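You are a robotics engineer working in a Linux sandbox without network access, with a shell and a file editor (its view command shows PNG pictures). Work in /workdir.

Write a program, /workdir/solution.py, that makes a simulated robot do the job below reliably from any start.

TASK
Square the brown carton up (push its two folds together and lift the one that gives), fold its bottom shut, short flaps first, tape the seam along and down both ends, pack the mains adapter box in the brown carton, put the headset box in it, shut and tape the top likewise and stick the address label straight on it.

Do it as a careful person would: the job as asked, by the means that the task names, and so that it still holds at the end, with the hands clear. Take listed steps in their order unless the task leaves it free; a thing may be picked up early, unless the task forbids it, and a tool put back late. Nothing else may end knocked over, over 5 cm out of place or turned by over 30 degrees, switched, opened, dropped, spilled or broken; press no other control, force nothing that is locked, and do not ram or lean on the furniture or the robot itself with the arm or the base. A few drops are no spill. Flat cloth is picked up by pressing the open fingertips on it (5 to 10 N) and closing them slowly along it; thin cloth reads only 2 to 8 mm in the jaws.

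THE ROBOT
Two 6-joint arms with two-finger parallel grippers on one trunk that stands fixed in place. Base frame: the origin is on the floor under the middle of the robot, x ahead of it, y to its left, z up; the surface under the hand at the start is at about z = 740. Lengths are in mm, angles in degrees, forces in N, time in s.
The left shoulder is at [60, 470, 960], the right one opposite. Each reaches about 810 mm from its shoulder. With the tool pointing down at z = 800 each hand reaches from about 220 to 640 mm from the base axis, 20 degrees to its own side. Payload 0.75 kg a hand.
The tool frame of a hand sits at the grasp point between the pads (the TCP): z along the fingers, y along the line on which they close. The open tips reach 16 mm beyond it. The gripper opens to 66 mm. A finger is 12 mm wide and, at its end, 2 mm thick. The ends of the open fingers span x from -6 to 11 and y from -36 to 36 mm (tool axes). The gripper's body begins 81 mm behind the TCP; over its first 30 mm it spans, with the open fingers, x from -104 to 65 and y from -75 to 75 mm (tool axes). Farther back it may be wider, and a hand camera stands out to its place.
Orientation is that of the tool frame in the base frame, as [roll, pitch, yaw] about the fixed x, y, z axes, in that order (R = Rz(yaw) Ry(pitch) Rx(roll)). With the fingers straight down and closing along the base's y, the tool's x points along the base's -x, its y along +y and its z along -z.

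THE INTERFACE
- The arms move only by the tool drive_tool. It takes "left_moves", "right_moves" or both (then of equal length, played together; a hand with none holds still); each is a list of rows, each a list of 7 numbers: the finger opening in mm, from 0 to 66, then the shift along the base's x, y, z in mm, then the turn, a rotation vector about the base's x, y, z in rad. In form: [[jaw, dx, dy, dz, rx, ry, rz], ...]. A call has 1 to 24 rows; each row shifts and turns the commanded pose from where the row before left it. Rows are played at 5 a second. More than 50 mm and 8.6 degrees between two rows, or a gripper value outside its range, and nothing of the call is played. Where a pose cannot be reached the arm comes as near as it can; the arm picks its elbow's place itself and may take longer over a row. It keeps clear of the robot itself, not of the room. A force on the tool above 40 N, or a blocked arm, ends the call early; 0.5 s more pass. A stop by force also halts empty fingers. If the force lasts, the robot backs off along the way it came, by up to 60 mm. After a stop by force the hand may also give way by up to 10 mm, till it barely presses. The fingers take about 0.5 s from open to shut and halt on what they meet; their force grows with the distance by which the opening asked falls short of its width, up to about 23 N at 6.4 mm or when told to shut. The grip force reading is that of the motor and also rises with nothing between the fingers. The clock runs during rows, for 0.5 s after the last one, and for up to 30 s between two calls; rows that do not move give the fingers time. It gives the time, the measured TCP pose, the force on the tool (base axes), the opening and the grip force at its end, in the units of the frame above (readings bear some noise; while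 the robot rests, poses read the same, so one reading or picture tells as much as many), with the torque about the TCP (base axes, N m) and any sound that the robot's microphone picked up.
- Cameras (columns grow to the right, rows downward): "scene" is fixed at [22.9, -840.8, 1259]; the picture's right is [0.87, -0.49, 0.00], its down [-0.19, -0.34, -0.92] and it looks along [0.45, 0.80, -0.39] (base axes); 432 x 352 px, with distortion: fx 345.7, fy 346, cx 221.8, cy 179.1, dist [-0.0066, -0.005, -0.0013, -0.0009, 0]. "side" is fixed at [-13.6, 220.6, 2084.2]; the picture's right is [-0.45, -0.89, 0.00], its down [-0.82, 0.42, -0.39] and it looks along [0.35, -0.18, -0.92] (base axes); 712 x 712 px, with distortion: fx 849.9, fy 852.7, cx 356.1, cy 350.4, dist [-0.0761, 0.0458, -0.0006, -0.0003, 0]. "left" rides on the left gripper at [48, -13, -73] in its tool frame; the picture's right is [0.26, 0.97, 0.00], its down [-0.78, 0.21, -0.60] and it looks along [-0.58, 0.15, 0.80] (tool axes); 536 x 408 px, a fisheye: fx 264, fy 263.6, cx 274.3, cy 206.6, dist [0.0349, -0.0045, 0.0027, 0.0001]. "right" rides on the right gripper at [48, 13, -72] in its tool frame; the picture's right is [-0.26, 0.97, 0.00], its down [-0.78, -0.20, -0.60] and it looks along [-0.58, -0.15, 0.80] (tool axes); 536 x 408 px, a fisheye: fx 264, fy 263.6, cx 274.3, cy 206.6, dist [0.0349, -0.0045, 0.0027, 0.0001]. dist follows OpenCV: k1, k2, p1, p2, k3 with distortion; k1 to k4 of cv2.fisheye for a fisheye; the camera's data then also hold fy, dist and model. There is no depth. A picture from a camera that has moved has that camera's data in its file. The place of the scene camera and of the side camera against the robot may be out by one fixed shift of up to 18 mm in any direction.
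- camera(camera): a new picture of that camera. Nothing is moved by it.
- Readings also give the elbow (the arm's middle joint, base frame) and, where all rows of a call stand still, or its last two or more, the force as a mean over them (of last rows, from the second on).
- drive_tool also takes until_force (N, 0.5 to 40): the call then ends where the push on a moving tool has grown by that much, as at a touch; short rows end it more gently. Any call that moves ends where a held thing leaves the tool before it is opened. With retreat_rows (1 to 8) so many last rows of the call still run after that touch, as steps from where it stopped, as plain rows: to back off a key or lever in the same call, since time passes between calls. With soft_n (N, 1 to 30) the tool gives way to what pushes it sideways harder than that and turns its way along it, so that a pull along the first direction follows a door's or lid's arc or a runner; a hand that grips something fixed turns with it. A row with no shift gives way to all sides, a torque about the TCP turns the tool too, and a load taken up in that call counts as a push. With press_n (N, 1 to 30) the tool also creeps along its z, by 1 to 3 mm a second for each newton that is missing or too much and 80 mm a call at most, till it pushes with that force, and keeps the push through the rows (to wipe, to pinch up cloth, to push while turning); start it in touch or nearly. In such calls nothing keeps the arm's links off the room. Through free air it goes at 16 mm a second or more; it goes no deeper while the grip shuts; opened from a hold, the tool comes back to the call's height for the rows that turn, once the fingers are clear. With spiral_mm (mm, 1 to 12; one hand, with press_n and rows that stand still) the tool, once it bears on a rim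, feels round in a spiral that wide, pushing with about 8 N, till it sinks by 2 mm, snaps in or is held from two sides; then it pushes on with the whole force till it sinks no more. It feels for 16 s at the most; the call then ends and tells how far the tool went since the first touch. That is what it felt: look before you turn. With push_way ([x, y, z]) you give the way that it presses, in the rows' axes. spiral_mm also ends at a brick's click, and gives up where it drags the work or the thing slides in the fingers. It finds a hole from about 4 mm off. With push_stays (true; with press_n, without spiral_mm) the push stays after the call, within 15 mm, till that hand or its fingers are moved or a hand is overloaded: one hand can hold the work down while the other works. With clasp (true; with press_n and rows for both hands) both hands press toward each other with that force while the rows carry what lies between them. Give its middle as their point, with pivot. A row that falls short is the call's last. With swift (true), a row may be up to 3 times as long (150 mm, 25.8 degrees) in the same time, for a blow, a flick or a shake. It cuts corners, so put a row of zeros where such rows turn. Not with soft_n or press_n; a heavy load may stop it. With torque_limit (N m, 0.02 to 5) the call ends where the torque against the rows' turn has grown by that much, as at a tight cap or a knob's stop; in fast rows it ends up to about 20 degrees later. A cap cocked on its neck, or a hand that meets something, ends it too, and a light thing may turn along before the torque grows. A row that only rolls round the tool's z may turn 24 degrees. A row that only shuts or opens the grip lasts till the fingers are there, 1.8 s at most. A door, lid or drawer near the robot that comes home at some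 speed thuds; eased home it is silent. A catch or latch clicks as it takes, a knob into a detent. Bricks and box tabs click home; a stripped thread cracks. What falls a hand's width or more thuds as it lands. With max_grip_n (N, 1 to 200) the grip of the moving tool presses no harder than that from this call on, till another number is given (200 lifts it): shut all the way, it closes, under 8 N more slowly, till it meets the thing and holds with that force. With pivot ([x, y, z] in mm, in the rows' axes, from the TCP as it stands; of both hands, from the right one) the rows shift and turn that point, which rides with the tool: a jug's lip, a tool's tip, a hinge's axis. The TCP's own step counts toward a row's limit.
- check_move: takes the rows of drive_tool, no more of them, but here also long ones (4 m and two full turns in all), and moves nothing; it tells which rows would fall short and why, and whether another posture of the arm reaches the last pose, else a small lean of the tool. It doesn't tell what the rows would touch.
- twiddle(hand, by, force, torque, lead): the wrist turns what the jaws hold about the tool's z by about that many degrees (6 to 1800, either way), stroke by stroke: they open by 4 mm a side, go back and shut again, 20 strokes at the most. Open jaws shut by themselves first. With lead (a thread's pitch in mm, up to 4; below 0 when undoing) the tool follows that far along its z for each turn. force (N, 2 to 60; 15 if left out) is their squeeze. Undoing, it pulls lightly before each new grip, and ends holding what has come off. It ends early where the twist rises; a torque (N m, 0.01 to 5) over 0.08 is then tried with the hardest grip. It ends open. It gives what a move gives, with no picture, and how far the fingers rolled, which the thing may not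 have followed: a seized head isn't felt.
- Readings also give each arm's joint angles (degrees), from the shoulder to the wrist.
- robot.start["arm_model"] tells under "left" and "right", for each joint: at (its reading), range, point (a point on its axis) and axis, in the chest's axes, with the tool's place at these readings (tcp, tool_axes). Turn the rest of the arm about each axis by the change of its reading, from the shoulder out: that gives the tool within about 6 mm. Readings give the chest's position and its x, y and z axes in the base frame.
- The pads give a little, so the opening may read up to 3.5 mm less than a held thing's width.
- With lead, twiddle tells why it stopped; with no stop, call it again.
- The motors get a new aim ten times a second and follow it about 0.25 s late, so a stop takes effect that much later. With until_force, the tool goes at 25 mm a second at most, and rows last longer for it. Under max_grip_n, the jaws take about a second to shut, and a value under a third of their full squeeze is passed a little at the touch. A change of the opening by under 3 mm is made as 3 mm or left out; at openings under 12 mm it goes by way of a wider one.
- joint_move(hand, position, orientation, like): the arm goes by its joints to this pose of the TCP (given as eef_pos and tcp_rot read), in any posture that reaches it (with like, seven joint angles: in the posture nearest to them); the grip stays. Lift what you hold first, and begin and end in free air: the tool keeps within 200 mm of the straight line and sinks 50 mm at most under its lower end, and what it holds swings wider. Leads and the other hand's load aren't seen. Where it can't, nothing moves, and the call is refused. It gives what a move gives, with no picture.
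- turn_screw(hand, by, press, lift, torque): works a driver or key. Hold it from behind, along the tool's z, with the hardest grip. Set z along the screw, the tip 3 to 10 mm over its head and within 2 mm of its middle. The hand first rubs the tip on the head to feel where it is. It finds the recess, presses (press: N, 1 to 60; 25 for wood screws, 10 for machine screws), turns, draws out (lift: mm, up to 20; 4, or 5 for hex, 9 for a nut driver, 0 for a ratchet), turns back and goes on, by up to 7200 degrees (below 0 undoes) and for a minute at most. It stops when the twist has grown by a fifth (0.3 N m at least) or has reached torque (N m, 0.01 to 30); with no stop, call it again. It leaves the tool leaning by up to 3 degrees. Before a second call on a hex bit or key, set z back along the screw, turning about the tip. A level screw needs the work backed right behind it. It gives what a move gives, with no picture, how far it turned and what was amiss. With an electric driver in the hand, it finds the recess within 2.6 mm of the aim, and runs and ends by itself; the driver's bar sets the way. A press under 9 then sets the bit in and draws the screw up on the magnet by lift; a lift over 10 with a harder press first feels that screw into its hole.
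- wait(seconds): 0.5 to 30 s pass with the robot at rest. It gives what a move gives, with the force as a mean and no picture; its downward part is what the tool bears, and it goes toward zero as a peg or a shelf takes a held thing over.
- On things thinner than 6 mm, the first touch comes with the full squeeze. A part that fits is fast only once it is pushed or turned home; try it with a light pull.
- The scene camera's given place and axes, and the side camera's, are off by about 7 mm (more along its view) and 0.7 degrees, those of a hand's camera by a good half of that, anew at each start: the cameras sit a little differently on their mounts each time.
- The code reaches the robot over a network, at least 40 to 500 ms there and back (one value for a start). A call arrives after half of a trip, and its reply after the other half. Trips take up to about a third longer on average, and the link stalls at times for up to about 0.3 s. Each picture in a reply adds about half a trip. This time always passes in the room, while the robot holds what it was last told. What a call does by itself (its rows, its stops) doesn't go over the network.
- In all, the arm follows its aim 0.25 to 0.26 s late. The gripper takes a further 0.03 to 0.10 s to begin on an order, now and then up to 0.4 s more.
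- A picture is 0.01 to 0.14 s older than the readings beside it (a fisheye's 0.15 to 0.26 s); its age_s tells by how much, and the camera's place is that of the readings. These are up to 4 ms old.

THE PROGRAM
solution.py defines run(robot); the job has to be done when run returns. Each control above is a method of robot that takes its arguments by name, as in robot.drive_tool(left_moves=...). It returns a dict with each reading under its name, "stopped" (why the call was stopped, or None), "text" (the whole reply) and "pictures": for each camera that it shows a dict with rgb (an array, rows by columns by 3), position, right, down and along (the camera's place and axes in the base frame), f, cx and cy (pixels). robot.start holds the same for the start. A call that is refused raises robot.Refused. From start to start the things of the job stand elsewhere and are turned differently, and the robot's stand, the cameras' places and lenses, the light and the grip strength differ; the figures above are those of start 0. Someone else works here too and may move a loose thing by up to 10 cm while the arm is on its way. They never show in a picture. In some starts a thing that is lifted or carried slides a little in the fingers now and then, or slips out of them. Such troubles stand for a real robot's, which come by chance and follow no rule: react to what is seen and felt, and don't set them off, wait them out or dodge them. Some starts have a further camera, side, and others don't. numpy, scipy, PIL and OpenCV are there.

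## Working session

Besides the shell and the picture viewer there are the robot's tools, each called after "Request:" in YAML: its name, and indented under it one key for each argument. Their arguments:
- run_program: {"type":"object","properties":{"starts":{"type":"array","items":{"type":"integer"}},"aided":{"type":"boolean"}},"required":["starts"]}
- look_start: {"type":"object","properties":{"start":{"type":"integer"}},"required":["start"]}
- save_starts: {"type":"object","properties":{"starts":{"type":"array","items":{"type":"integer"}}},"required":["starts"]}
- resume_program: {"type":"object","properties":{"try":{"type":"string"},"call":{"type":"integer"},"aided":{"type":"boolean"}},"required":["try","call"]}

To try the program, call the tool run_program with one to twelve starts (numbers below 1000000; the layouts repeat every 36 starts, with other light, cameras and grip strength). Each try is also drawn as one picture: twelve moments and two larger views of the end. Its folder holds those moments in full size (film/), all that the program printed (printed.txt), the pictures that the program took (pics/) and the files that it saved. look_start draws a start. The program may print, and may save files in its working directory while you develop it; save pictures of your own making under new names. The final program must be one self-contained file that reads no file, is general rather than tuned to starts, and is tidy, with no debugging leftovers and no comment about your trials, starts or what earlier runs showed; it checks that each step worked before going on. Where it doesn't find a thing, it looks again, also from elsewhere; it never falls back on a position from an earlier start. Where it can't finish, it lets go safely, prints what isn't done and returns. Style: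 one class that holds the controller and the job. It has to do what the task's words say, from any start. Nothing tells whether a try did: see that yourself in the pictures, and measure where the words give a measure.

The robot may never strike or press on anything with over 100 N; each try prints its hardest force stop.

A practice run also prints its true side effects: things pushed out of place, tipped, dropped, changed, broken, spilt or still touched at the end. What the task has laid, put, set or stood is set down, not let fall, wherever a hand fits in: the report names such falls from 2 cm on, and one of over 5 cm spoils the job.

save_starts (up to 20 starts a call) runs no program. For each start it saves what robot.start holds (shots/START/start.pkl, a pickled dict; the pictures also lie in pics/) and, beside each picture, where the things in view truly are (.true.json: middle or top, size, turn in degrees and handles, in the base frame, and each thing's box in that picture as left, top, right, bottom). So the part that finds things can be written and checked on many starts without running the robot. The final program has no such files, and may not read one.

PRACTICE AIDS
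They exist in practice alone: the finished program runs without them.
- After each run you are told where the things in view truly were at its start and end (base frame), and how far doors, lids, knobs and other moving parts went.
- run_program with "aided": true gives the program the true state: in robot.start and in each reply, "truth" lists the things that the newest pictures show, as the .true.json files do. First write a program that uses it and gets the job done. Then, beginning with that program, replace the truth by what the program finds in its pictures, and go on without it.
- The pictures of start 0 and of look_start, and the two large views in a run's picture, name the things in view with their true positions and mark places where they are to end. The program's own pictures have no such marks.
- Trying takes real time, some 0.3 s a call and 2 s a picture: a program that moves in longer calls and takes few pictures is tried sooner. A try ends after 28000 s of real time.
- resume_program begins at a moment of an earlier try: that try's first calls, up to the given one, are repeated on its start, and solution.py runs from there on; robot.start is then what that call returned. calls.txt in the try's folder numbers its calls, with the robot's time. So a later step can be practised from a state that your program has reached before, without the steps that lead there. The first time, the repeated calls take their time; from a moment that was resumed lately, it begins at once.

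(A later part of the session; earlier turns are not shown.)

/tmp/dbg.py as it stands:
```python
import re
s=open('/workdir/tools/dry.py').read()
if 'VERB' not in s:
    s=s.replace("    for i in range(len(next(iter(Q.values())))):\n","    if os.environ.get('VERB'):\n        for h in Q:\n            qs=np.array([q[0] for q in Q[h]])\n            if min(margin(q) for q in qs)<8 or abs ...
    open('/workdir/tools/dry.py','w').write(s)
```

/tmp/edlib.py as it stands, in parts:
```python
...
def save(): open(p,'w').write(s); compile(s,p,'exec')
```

View /workdir/view/pack_check.png

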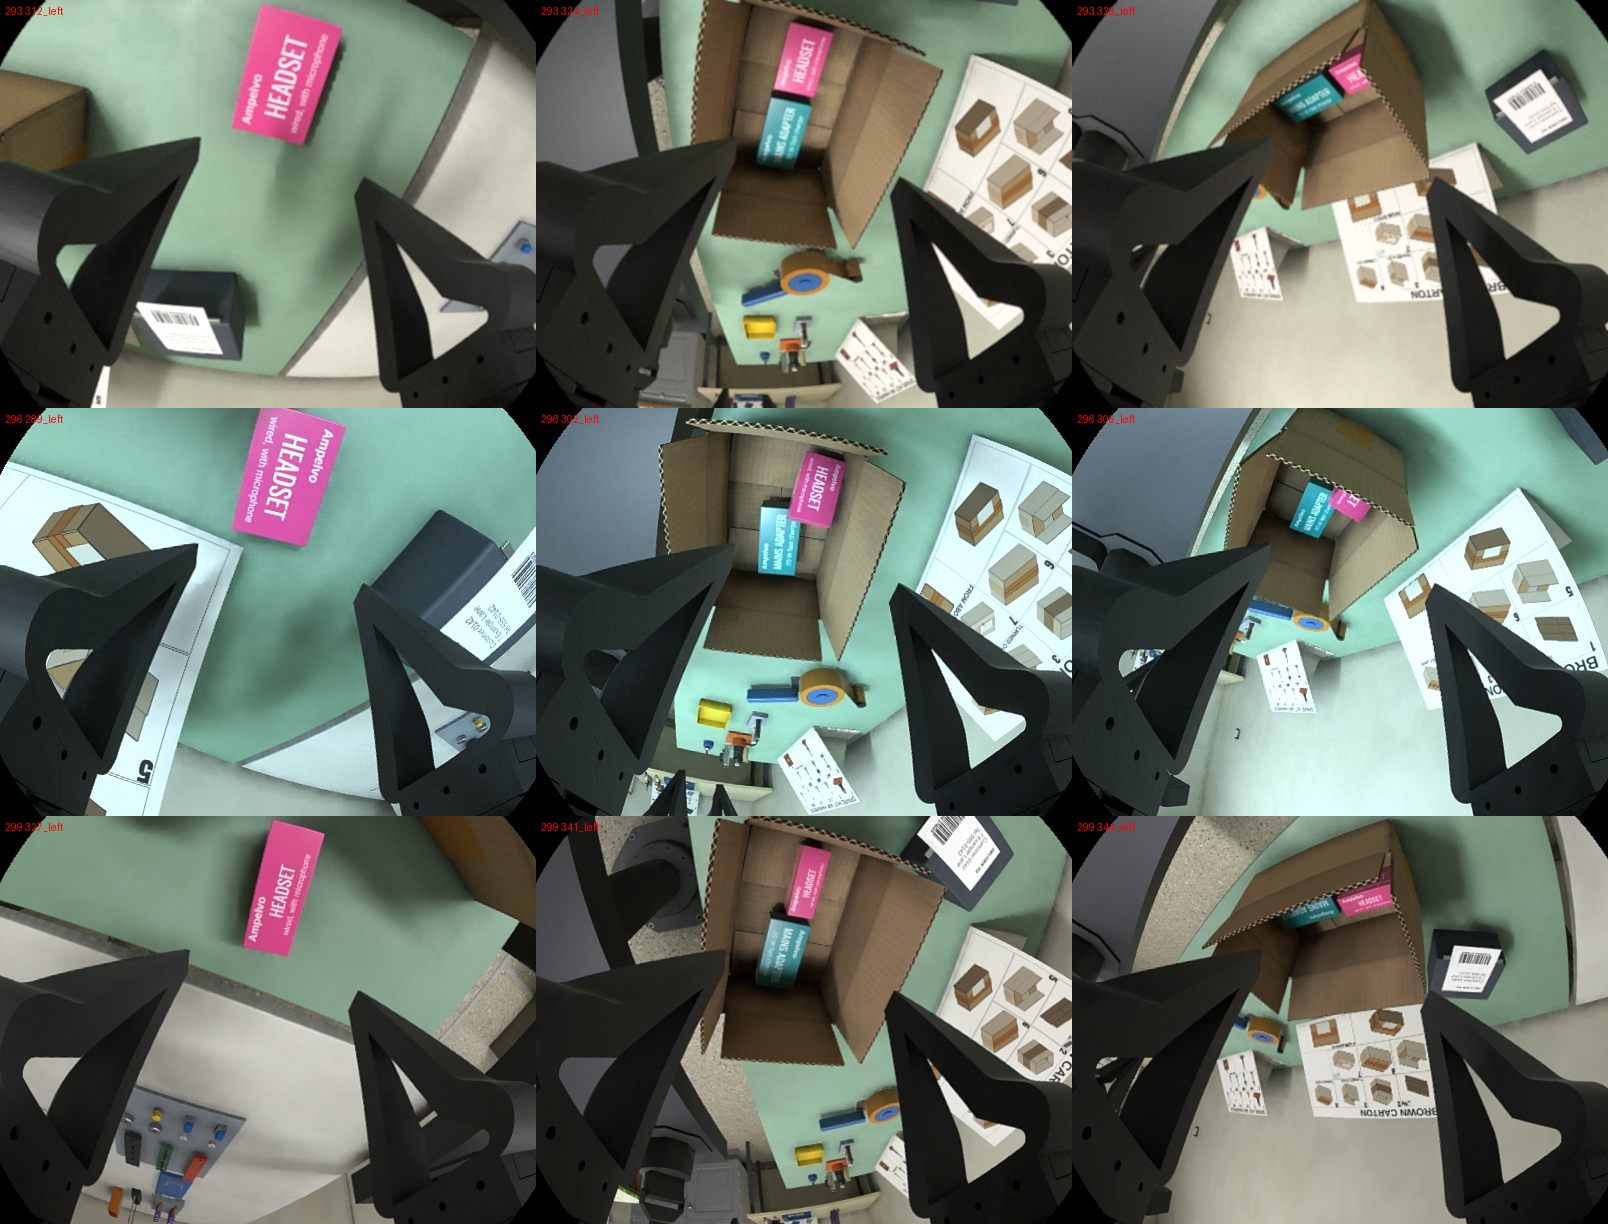

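```bash
cd /workdir && cat > /tmp/sheet.py <<'E'
from PIL import Image, ImageDraw
items=[(299,'293_left'),(299,'296_left'),(299,'311_left'),(299,'324_left'),(288,'301_left'),(288,'316_left'),(288,'324_left'),(248,'034_left'),(248,'057_left')]
W,H=536,408
im=Image.new('RGB',(W*3,H*3))
import os
for i,(s,n) in enumerate(items):
    f=f'runs/105_start{s}/pics/{n}.png'
    if not os.path.exists(f): print('missing',f); continue
    p=Image.open(f).convert('RGB')
    ImageDraw.Draw(p).text((5,5),f'{s} {n}',fill=(255,0,0))
    im.paste(p,((i%3)*W,(i//3)*H))
im.save('view/miss_check.png')
E
python3 /tmp/sheet.py; sed -n 294,330p runs/105_start299/calls.txt | cut -c1-220; sed -n 863,885p solution.py; cat runs/105_start288/printed.txt runs/105_start248/printed.txt
```

```text
294 620.2 s drive_tool
295 621.5 s wait
296 621.8 s camera
297 624.5 s drive_tool
298 625.8 s wait
299 626.0 s camera
300 626.4 s camera
301 629.6 s drive_tool
302 630.9 s wait
303 631.1 s camera
304 631.5 s camera
305 634.9 s drive_tool
306 638.7 s drive_tool
307 642.9 s drive_tool
308 645.3 s drive_tool
309 649.3 s drive_tool
310 650.5 s wait
311 650.8 s camera
312 651.2 s camera
313 652.7 s drive_tool
314 654.0 s wait
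315 654.2 s camera
316 657.4 s drive_tool
317 660.6 s drive_tool
318 661.9 s drive_tool
319 665.1 s drive_tool
320 667.7 s drive_tool
321 670.3 s drive_tool
322 671.9 s drive_tool
323 673.6 s drive_tool
324 677.7 s drive_tool
325 678.9 s drive_tool
326 680.8 s drive_tool
327 683.8 s drive_tool
328 685.3 s drive_tool
329 690.3 s drive_tool
330 691.6 s wait
    def look_for(self, name, hand):
        """Find a thing again: from where the hand is, then from above its last place, then all about."""
        last = self.things.get(name)
        spots = [] if last is None else [None, last[:2]]
        for spot in spots + [vec(x, -y * SIDE[hand]) for x, y in ((380, 300), (560, 300), (420, 60), (420, 540))]:
            if spot is not None:
                self.swing(**self.viewpoints([hand], vec(*spot, TABLE), 380, 15))
            place = self.find(name, self.snap(hand), last)
            if place is not None:
                self.things[name] = place
                return last is not None and norm(place[:2] - last[:2]) < 12 and abs(wrap(place[2] - last[2], 180)) < 8
        raise RuntimeError(f"the {name} is not to be seen")

    def close_in(self, name, hand, hover):
        """Bring a hand to hover() until a look from there finds the thing where it was thought to be."""
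        for _ in range(4):
            self.swing(**{hand: hover()})
            if self.look_for(name, hand):
                return
        raise RuntimeError(f"the {name} does not stay in one place")

    # ---------------------------------------------------------------- erecting the carton

Could not pack the headset box: the headset box is not between the fingers.
The job is done.
Could not make room: the headset box is not between the fingers.
Could not pack the headset box: a move was cut short (stopped in row 5 (left hand): the held thing left the tool; the commanded pose is now the measured one).
The job is done.
```

View /workdir/view/miss_check.png

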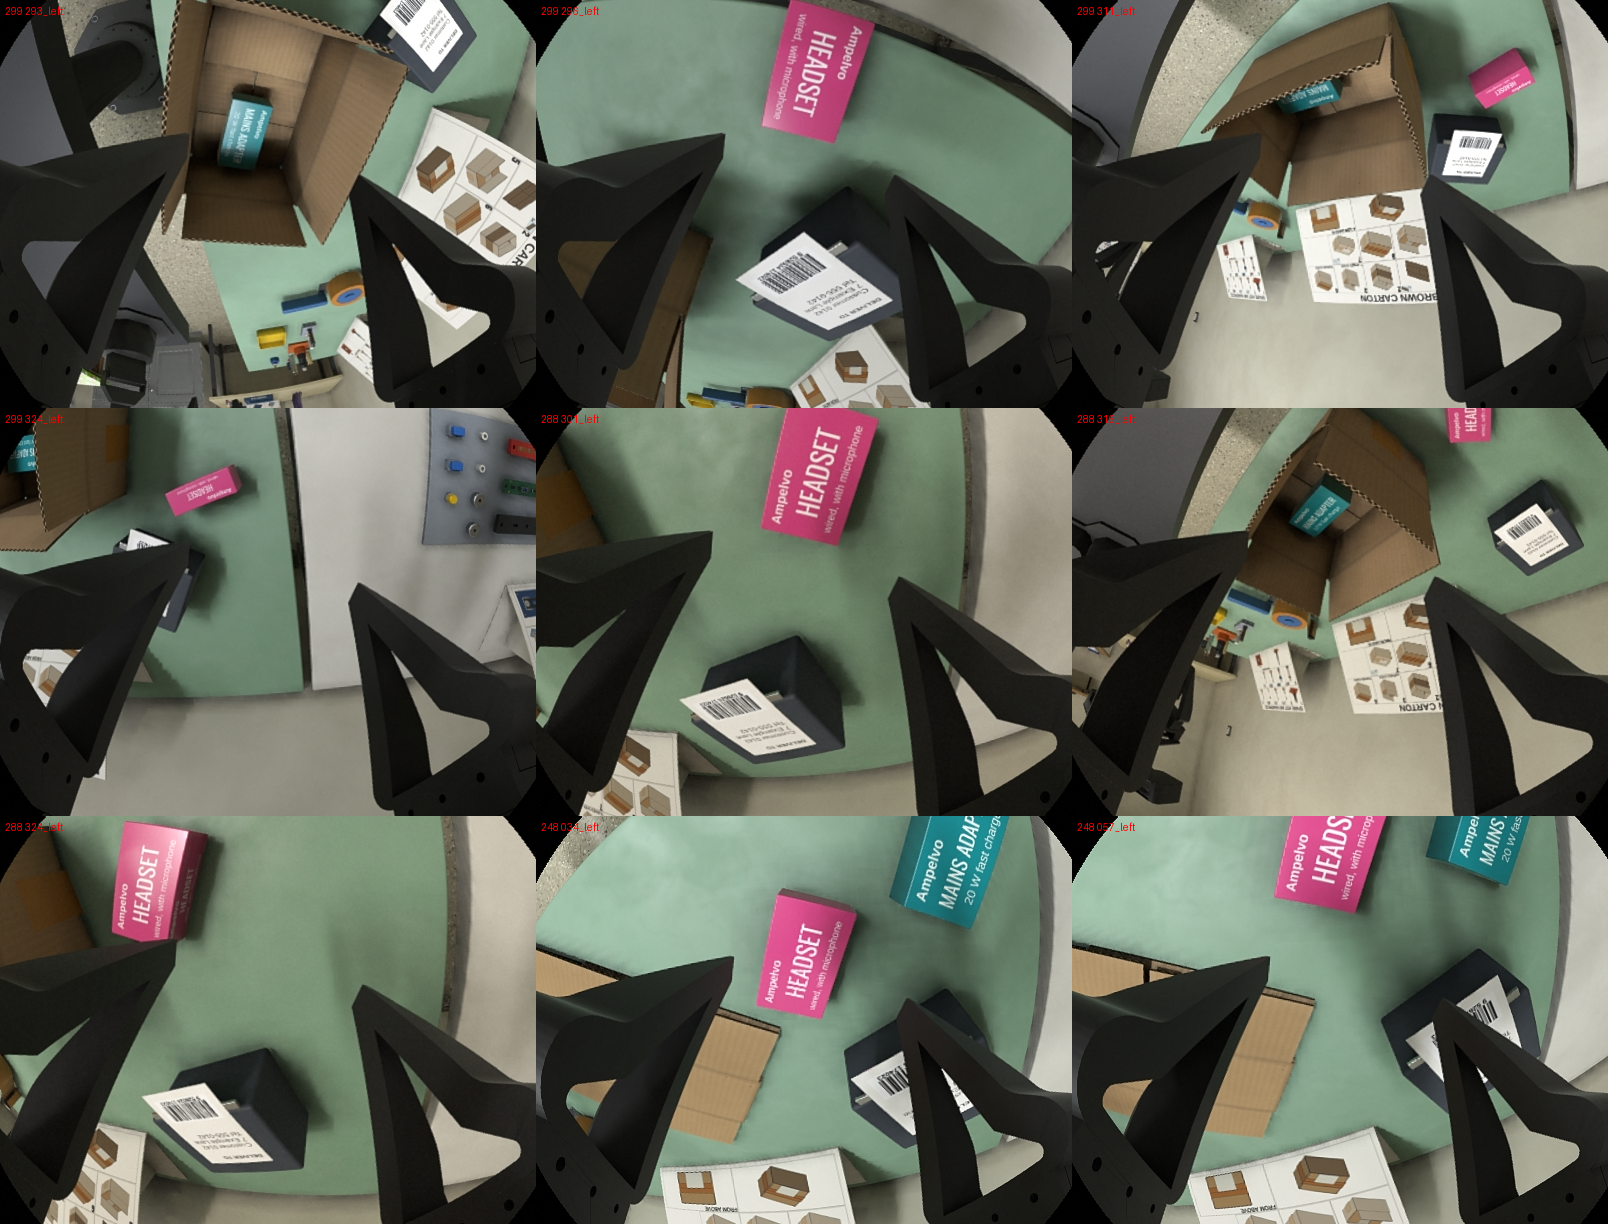

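```bash
cd /workdir && cat tools/stub.py; ls tools src | tr '\n' ' '; echo; sed -n 84,135p solution.py; sed -n 466,760p solution.py
```

```text
import sys; sys.path.insert(0,'/workdir/tools')
from dbg import *
def run(robot):
    d=Dbg(robot,2400); d.trace=('push_folds','drag_motion','fold_long_flaps','tape_motion','fold_short_flaps','stand_motion','square_motion','lay_label','pull_label','flip_motion','carry_motion','pack_motion','take_box','take_gun','put_gun_back','splay_motion'); d.pics=(); d.go(most=7)
src: __pycache__ main.py main_083.py main_088.py main_089.py main_090.py main_091.py main_094.py main_096.py main_097.py main_098.py main_103.py main_104.py  tools: __pycache__ cal_005_start17.pkl cal_005_start24.pkl callat.py cr.py dbg.py dev.py dev_old.py dry.py e1.py e2.py e3.py edlib.py ends.py film.py geo.py gun.py gun_harness.py gv.py hh.py hh2.py hold.py job.py kfit.py lay.py layouts.pkl layouts.py lg.sh lib0.py mall.sh mock.py rect.py rep.py scan.py servo.py sh.py show.py sq.py stub.py sv.py v.py vb.py vv.py 
X, Y, Z = EYE
HANDS = ("left", "right")
SIDE = {"left": -1, "right": 1}

# The arms: geometry, joint ranges and how far the soft joints give (degrees per N m).
SHOULDER = {"left": vec(60, 470, 960), "right": vec(60, -470, 960)}
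UPPER_ARM, FOREARM, TOOL, REACH = 305.94, 300, 199.7, 599
LOWEST, HIGHEST = vec(-175, -104, 2, -175, -105, -175), vec(175, 70, 178, 175, 126, 175)
COMPLIANCE = vec(0.6, 0.4, 0.35, 0.7, 0.7, 2.5)

# The hand, in its tool frame.
TIP, CORNER = vec(5, 0, 16), vec(8.7, 0, 16)
FINGER = np.array([(x, y, z) for xs, y, z in (((-1, 11), 2, 16), ((-8, 14), 7, 0), ((-16, 18), 13, -20),
                                              ((-32, -5, 22), 24, -52)) for x in xs], float)
FINGER_END = np.vstack([grid((-1, 8.7), (33, 34.1), (16,)), grid((-7.6, 16.8), (33, 46.9), (-20,))])
BODY = np.vstack([grid((-36, 22), range(-75, 76, 30), (-81, -111)), grid((-104, -70), (-22, 22), (-88, -125)),
                  grid((65,), (-26, 0, 26), (-70, -98)), disc(0, 0, 46, -150)[::3],
                  grid((-28, 28), (-28, 28), (-215,))])

# Pictures are redrawn as by a pinhole camera; WOBBLE is how far a camera may be from where it is reckoned.
PICTURE, FOCAL, CENTRE = (720, 520), 240, vec(360, 260)
WOBBLE = vec(2.5, 2.5, 2.5, 0.35, 0.35, 0.35)

# Planning: the cells of the table's map, the room to keep from things, and the cost of parking a box.
XS, YS = np.arange(100, 900, 10), np.arange(-800, 560, 10)
ROOM, PARKING = 18, 4

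# The things. The carton's upper hinges are at SLEEVE while it stands on open flaps, else at UPRIGHT.
TABLE, SLEEVE, UPRIGHT = 740, 916, 842
CARTON, ADAPTER, HEADSET, LABEL, GUN = "carton", "mains adapter box", "headset box", "address label", "tape gun"
BOXES = {ADAPTER: ("teal", vec(100, 54, 36)), HEADSET: ("pink", vec(85, 52, 32))}
BEHIND = {ADAPTER: 21, HEADSET: -26}  # Each is packed by the end that comes to lie in the carton's middle.
LABEL_Z, GUN_Z, GUN_WEIGHT = 815, 769, 4.3
HELD_LABEL = grid((-90, 0, 90), (-45, 45), (60, 125))  # Where in the tool frame a pinched label may droop to.
ROLLER, NOSE = vec(141, -51, 0), vec(153, -14, -29)
HANDLE, HUB, TAPE_ROLL = grid((-152, -25), (-26, -7), (-15, 15)), disc(35, 10, 35, 24.5), disc(35, 10, 53, -24, 24)
# For each way that the gun may lie, rolled about its length: how its nose rises, its height and what shows of it.
GUN_STANCES = {0: (0, GUN_Z, [("blue", HANDLE), ("blue", HUB)]),
               -90: (19.5, 789, [("blue", HANDLE), ("card", TAPE_ROLL)]),
               90: (7, 786, [("blue", HANDLE), ("card", TAPE_ROLL)]),
               270: (-49.5, 827, [("blue", HANDLE), ("card", TAPE_ROLL)]),
               180: (3, 767, [("blue", np.minimum(HANDLE, (-45, 0, 15))), ("blue", HUB[HUB[:, 1] > 20] * (1, 1, -1))])}
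ROLLS = {ADAPTER: (0, 90), HEADSET: (0, 90), LABEL: (0,), GUN: tuple(GUN_STANCES)}
GUN_BODY = np.vstack([disc(35, 10, 53, -27, 27)[::3], grid((100, 153), (-63, -20), (-29, 29))])
# Room that each thing takes: middle, half sizes, corner radius and height, in its own frame.
SOLIDS = {LABEL: [(26, 0, 59, 60, 0, 75), (0, 0, 57, 38, 0, 77)],
          GUN: [(-88, -16, 66, 11, 0, 46), (35, 10, 0, 0, 53, 60), (110, -35, 43, 28, 0, 58)]}


class Packer:
    """The controller and the job."""


    # ---------------------------------------------------------------- seeing

    def set_up_camera(self, hand):
        picture = self.robot.start["pictures"][hand]
        axes = Rotation.from_euler("xyz", self.robot.start[hand + "_tcp_rot"], degrees=True).as_matrix()
        self.mount[hand] = (axes.T @ (vec(*picture["position"]) - self.robot.start[hand + "_eef_pos"]),
                            axes.T @ np.array([picture["right"], picture["down"], picture["along"]]).T)
        lens = np.array([[picture["f"], 0, picture["cx"]], [0, picture["fy"], picture["cy"]], [0, 0, 1]])
        pinhole = np.array([[FOCAL, 0, CENTRE[0]], [0, FOCAL, CENTRE[1]], [0, 0, 1]])
        self.lens[hand] = cv2.fisheye.initUndistortRectifyMap(lens, vec(*picture["dist"]), EYE, pinhole, PICTURE,
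                                                              cv2.CV_16SC2)

    def viewpoint(self, hand, target, yaw, tilt, distance, roll=0):
        """A pose from which the hand's camera sees a target clear of the fingers."""
        camera = target - distance * lean(heading(yaw), tilt)
        outward = (camera - SHOULDER[hand]) * vec(1, 1, 0)
        camera -= unit(outward) * max(0, norm(outward) - math.sqrt(560 ** 2 - (camera[2] - 830) ** 2))
        axes = frame(target - camera, -heading(yaw)) @ rot(Z, roll) @ rot(Y, 15)
        return self.pose(camera, axes, 66, part=self.mount[hand][0])

    def snap(self, *hands):
        """New views: hue (log red and blue over green) and log brightness, each against the table's."""
        self.settle()
        views = []
        for hand in hands:
            rgb = self.robot.camera(camera=hand)["pictures"][hand]["rgb"]
            views.append(self.develop(hand, rgb, self.joints(hand) - self.offset[hand]))
        return views

    def develop(self, hand, rgb, read):
        flat = cv2.remap(np.ascontiguousarray(rgb), *self.lens[hand], cv2.INTER_LINEAR)
        red, green, blue = cv2.split(np.log(cv2.GaussianBlur(flat.astype(np.float32), (0, 0), 0.8) + 4))
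        hue = np.stack([red - green, blue - green, np.maximum(np.maximum(red, green), blue)])
        if hand not in self.tint:
            lit = hue[:, hue[2] > np.percentile(hue[2], 45)]
            tint = np.median(lit[:, abs(lit[0] - np.percentile(lit[0], 14)) < 0.02], 1)
            for _ in range(4):
                tint = np.median(lit[:, np.hypot(lit[0] - tint[0], lit[1] - tint[1]) < 0.08], 1)
            self.tint[hand] = tint.astype(np.float32)[:, None, None]
        return {"hand": hand, "read": read, "hue": hue - self.tint[hand], "colour": None}

    @staticmethod
    def colour(view, name):
        """A map that is 1 where a view has a colour, -1 where it has not and 0 on the dark robot."""
        def vivid(strength, least):
            nearby = cv2.dilate(np.where(light > -1.5, strength, 0), np.ones((7, 7), np.uint8))
            return strength - np.maximum(least, 0.4 * nearby)

        if view["colour"] != name:
            r, b, light = view["hue"]
            leads = {"table": lambda: (0.1 - r, r + 0.3, 0.13 - b, b + 0.2),
                     "card": lambda: (r - b - 0.31, 0.12 - b, r - 0.12),
                     "blue": lambda: (b - r - 0.3, b - 0.2),
                     "teal": lambda: (vivid(np.minimum(b - 0.8 * r, 8 * b), 0.12), 0.4 - b),
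                     "pink": lambda: (vivid(np.minimum(r - 0.19, 1.5 * (b - 0.15)), 0.1),),
                     "dark": lambda: (-0.3 * (light + 0.7),),
                     "white": lambda: (light / 2 + 0.02, (r + b - 0.1) / 1.5, r + 0.1, 0.35 - r, b + 0.03, 0.35 - b)}
            level = np.clip(10 * np.minimum.reduce(leads[name]()), -1, 1)
            if name in ("teal", "pink", "white"):
                level = cv2.morphologyEx(level, cv2.MORPH_CLOSE, cv2.getStructuringElement(cv2.MORPH_ELLIPSE, (9, 9)))
            if name in ("teal", "pink"):
                level[(level < 0) & (light > 0.2) & (b > 0.08) & (abs(r - 0.1) < 0.22)] = 0
            if name not in ("white", "dark"):
                level[(light < -1.9) | ((light < -0.5) & (abs(r - 0.19) < 0.13) & (abs(b - 0.15) < 0.17))] = 0
            view.update(colour=name, level=level)
        return view["level"]

    def eye(self, view, error=np.zeros(12)):
        """A view's camera position and axes, given further errors of the joints and of the mount."""
        hand = view["hand"]
        position, axes = self.tool(hand, view["read"] + self.offset[hand] + error[:6])
        place, turn = self.remounted(hand, error[6:])
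        return position + axes @ place, axes @ turn

    def remounted(self, hand, error):
        """A camera's place and axes on its hand, shifted and turned about the fingertips."""
        place, turn = self.mount[hand]
        twist = rot(error[3:], norm(error[3:]))
        return TIP + twist @ (place - TIP) + error[:3], twist @ turn

    @staticmethod
    def project(points, eye, wobble=np.zeros(6)):
        seen = (points - eye[0]) @ eye[1] @ rot(wobble[3:], norm(wobble[3:])) + wobble[:3]
        return np.clip(CENTRE + FOCAL * seen[:, :2] / np.maximum(seen[:, 2:], 5), -4000, 4000)

    @staticmethod
    def outlines(parts, pixels):
        """For each colour of a shape: its silhouette, and the corners round each of its parts."""
        result, first = {}, 0
        for colour, part in parts:
            hull = first + cv2.convexHull(pixels[first:first + len(part)].astype(np.float32), returnPoints=False)[:, 0]
            if colour not in result:
                result[colour] = np.zeros(PICTURE[::-1], np.uint8), []
            cv2.fillConvexPoly(result[colour][0], np.round(8 * pixels[hull]).astype(np.int32), 1, shift=3)
            result[colour][1].append(hull)
            first += len(part)
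        return result

    def coverage(self, views, parts):
        """Pixels of a shape's silhouette that have its colour, less those that have not."""
        points, total = np.vstack([part for _, part in parts]), 0
        for view in views:
            for colour, (mask, _) in self.outlines(parts, self.project(points, self.eye(view))).items():
                total += cv2.mean(self.colour(view, colour), mask)[0] * cv2.countNonZero(mask)
        return total

    def edges(self, view, parts, pixels, reach):
        """Samples along a silhouette: two corners, the blend, the normal, and the way to the seen edge."""
        samples = []
        for colour, (mask, hulls) in self.outlines(parts, pixels).items():
            a, b = np.concatenate(hulls), np.concatenate([np.roll(hull, -1) for hull in hulls])
            length = np.hypot(*(pixels[b] - pixels[a]).T)
            count = np.minimum(length / 7 + 0.7, 80).astype(int)
            k = np.repeat(np.arange(len(a)), count)
            t = ((np.arange(len(k)) - (np.cumsum(count) - count)[k] + 0.5) / count[k])[:, None]
            a, b = a[k], b[k]
            point = pixels[a] * (1 - t) + pixels[b] * t
            normal = (pixels[b] - pixels[a])[:, ::-1] * (1, -1) / length[k, None]
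            keep = np.flatnonzero((np.abs(point - CENTRE) < CENTRE - 6).all(1))
            for way in (2, 5):
                beyond = np.round(point[keep] + way * normal[keep]).astype(int)
                keep = keep[mask[beyond[:, 1], beyond[:, 0]] == 0]
            if not len(keep):
                continue
            steps = np.arange(-reach - 3, reach + 4)
            line = (point[keep, None] + steps[:, None] * normal[keep, None]).astype(np.float32)
            level = cv2.remap(self.colour(view, colour), line, None, cv2.INTER_LINEAR)
            inner, outer = level[:, 3:-4], level[:, 4:-3]
            crossing = (inner > 0) & (outer <= 0) & (level[:, :-7] > 0.3) & (level[:, 7:] < -0.3)
            way = np.where(crossing, steps[3:-4] + inner / np.maximum(inner - outer, 1e-6), np.inf)
            way = way[np.arange(len(way)), np.abs(way).argmin(1)]
            known = np.isfinite(way) | (np.abs(level[:, [reach, reach + 6]]) > 0.3).all(1)
            samples.append(np.column_stack([a[keep], b[keep], t[keep], normal[keep], way])[known])
        return np.vstack(samples) if samples else np.zeros((0, 6))

    def fit(self, views, shape, guess, spread, reaches=(24, 14, 8, 5, 4, 4), eye=None, wobble=1):
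        """Fit shape(values) to the edges in the views. Gives the values, and how many edge samples
        agree with them and what share that is."""
        size = len(guess)
        spread = np.r_[spread, np.tile(wobble * WOBBLE, len(views))]
        guess, moved = np.r_[guess, np.zeros(6 * len(views))], np.zeros(len(spread))
        for reach in reaches:
            values = guess + moved * spread
            trials = np.vstack([values + 0.01 * np.diag(spread), values])
            parts = shape(values[:size])
            clouds = [np.vstack([part for _, part in shape(trial[:size])]) for trial in trials[:size]]
            cloud, slopes, ways, looked = np.vstack([part for _, part in parts]), [], [], 0
            for i, view in enumerate(views):
                own = slice(size + 6 * i, size + 6 * i + 6)
                camera = eye(view, values) if eye else self.eye(view)
                pixels = self.project(cloud, camera, values[own])
                samples = self.edges(view, parts, pixels, reach)
                looked += len(samples)
                samples = samples[np.isfinite(samples[:, 5])]
                a, b, t = samples[:, 0].astype(int), samples[:, 1].astype(int), samples[:, 2:3]
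                slope = np.zeros((len(samples), len(values)))
                for j in (*range(size), *range(own.start, own.stop)):
                    shift = self.project(clouds[j] if j < size else cloud, eye(view, trials[j]) if eye else camera,
                                         trials[j, own]) - pixels
                    slope[:, j] = 100 * ((shift[a] * (1 - t) + shift[b] * t) * samples[:, 3:5]).sum(1)
                slopes.append(slope)
                ways.append(samples[:, 5])
            slope, way, step = np.vstack(slopes), np.concatenate(ways), np.zeros(len(values))
            for scale in (reach, reach / 2, reach / 3, reach / 4):
                weighted = slope.T / (1 + ((way - slope @ step) / scale) ** 2) / max(2, reach / 2) ** 2
                step = np.linalg.solve(weighted @ slope + np.eye(len(values)), weighted @ way - moved)
            moved += step
        agree = int((np.abs(way - slope @ step) < 2).sum())
        return (guess + moved * spread)[:size], agree, agree / max(looked, 1)

    def locate(self, views, shape, guesses, spread, tries=3):
        """The best fit that starts from one of the most promising guesses."""
        guesses = sorted(guesses, key=lambda guess: -self.coverage(views, shape(guess)))[:tries]
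        fits = [self.fit(views, shape, guess, spread) for guess in guesses]
        return max(fits, key=lambda fit: fit[1] * fit[2] ** 2, default=(None, 0, 0))

    def blobs(self, views, colour, z, least, most):
        """The middles of patches of a colour that, at height z, have an area within bounds."""
        found = []
        for view in views:
            mask = (self.colour(view, colour) > 0).astype(np.uint8)
            count, _, stats, middles = cv2.connectedComponentsWithStats(mask)
            position, axes = self.eye(view)
            for area, middle in zip(stats[1:count, 4], middles[1:]):
                ray = axes @ np.r_[(middle - CENTRE) / FOCAL, 1]
                if area > 60 and ray[2] < -0.4:
                    depth = (z - position[2]) / ray[2]
                    point = (position + depth * ray)[:2]
                    if (least < area * (depth / FOCAL) ** 2 / -ray[2] < most and 170 < point[0] < 800
                            and -800 < point[1] < 520 and all(norm(point - other) > 25 for other in found)):
                        found.append(point)
        return found

    def carton_shape(self, carton):
        """The carton's walls and flaps; with no top height it lies on a long wall."""
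        x, y, yaw, skew = carton[:4]
        long, short = 110 * X, 75 * heading(skew)
        corners, unit_block, parts = (-long - short, long - short, long + short, short - long), grid(*[(0, 1)] * 3), []
        for i, fold in enumerate(carton[4:8]):
            a, b, half = corners[i], corners[(i + 1) % 4], 46.5 if i % 2 else 50.5
            run = unit(b - a)
            out = cross(run, Z)
            wall = np.array([b - a + 2 * run, 3.5 * out, (2 * half + (5 * (i % 2) + 1) * (self.top == UPRIGHT)) * -Z])
            parts.append(a - run + half * Z + unit_block @ wall)
            for up, angle in ((Z, fold), (-Z, 0))[:1 if self.top == UPRIGHT else 2]:
                face = cos(angle) * out + sin(angle) * up
                flap = np.array([b - a - 7 * run, 3.5 * face, 75 * (cos(angle) * up - sin(angle) * out)])
                parts.append(a + 3.5 * run + 1.75 * (out - face) + half * up + unit_block @ flap)
        if self.top == UPRIGHT:
            parts.append(corners[0] - 51 * Z + unit_block @ np.array([2 * long, 2 * short, 3.5 * Z]))
        if self.top is None:
            axes, middle = rot(Z, yaw) @ rot(X, 90), vec(x, y, TABLE + 3.5 + 75 * sin(skew))
        else:
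            axes, middle = rot(Z, yaw), vec(x, y, self.top - 50.5)
        return [("card", middle + part @ axes.T) for part in parts]

    def size(self, name, roll=None):
        """A box's length, width and height, as it lies flat or rolled onto its side."""
        return np.abs(rot(X, self.rolled[name] if roll is None else roll) @ BOXES[name][1])

    @staticmethod
    def on_gun(points, place, roll):
        rise, z, _ = GUN_STANCES[roll]
        return placed(points @ (rot(Y, -rise) @ rot(X, roll)).T, place, z)

    def thing_shape(self, name, place, roll, floor):
        if name == GUN:
            return [(colour, self.on_gun(part, place, roll)) for colour, part in GUN_STANCES[roll][2]]
        if name == LABEL:
            return [("white", placed(grid((-57, 57), (-38, 38), (0,)), place, LABEL_Z + floor - TABLE))]
        return [(BOXES[name][0], placed(grid((-0.5, 0.5), (-0.5, 0.5), (0, 1)) * self.size(name, roll), place, floor))]

    def find(self, name, views, near=None, floor=TABLE):
        """The place of a box, the label or the gun in these views, or None. Notes how it is rolled."""
        best, found = 0, None
        rolls = (0,) if name == GUN and not self.gun_astray else ROLLS[name]
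        for roll in sorted(rolls, key=lambda roll: roll != self.rolled[name]):
            place, agree, share = self.search(name, views, near, roll, floor)
            least = (30, 0.5) if name == GUN and roll else (15, 0.6 if roll in (0, self.rolled[name]) else 0.8)
            if agree > least[0] and share > least[1] and agree * share ** 2 > 1.3 * best:
                best, found = agree * share ** 2, (place, roll)
                if share > 0.9:
                    break
        if found is None:
            return None
        place, self.rolled[name] = found
        return place

    def search(self, name, views, near, roll, floor):
        """The best fit of a thing that is rolled so: where it was last, or else on any patch of its colour."""
        def shape(place):
            return self.thing_shape(name, place, roll, floor)

        if near is not None:
            place, agree, share = self.fit(views, shape, near, vec(20, 20, 12))
            if agree > 15 and share > 0.75:
                return place, agree, share
        if name == GUN:
            mark = self.on_gun((HANDLE if roll else HUB).mean(0), NOUGHT, roll)
            guesses = [np.r_[middle - (rot(Z, yaw) @ mark)[:2], yaw]
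                       for middle in self.blobs(views, "blue", mark[2], 1500, 8000) for yaw in range(-180, 180, 10)]
        else:
            colour, z = ("white", LABEL_Z + floor - TABLE) if name == LABEL else (BOXES[name][0], floor + 25)
            guesses = [np.r_[middle, yaw] for middle in self.blobs(views, colour, z, 2000, 12000)
                       for yaw in range(-90, 90, 15)]
        if near is not None:
            guesses = [guess for guess in guesses if norm(guess[:2] - near[:2]) < 180]
        return self.locate(views, shape, guesses, vec(20, 20, 12), 6 if name == LABEL else 3)

    def calibrate(self, views):
        """Find the errors of the joint readings and camera mounts from views of the flat carton."""
        def shape(values):
            return self.carton_shape(np.r_[values[:3], 2, np.zeros(4)])

        def eye(view, values):
            return self.eye(view, values[3:15] if view["hand"] == "left" else values[15:27])

        for hand in HANDS:
            shift, agree, _ = self.fit(
                [view for view in views if view["hand"] == hand],
                lambda _: [("dark", FINGER_END), ("dark", FINGER_END * vec(1, -1, 1))], np.zeros(3), vec(4, 4, 4),
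                (30, 24, 14, 8, 5, 4), lambda _, values: self.remounted(hand, np.r_[values[:3], 0, 0, 0]), 0.05)
            self.expect(agree > 100, f"the {hand} camera does not show the fingers")
            self.mount[hand] = self.remounted(hand, np.r_[shift, 0, 0, 0])
        errors = vec(1.2, 0.4, 0.5, 3, 3, 3, 0.4, 0.4, 0.4, 0.4, 0.4, 0.4)
        values, agree, share = self.fit(views, shape, np.r_[self.carton[:3], np.zeros(24)],
                                        np.r_[40, 40, 10, errors, errors], (50, 40, 28, 18, 12, 8, 5, 4, 4), eye)
        self.expect(agree > 200 and share > 0.7, "the flat carton's outline is not clear")
        for hand, error in zip(HANDS, values[3:].reshape(2, 12)):
            self.mount[hand] = self.remounted(hand, error[6:])
            self.offset[hand], self.aim[hand] = self.offset[hand] + error[:6], self.aim[hand] + error[:6]
        self.assume(np.r_[values[:3], 2], None)

    def find_flat_carton(self, views):
```

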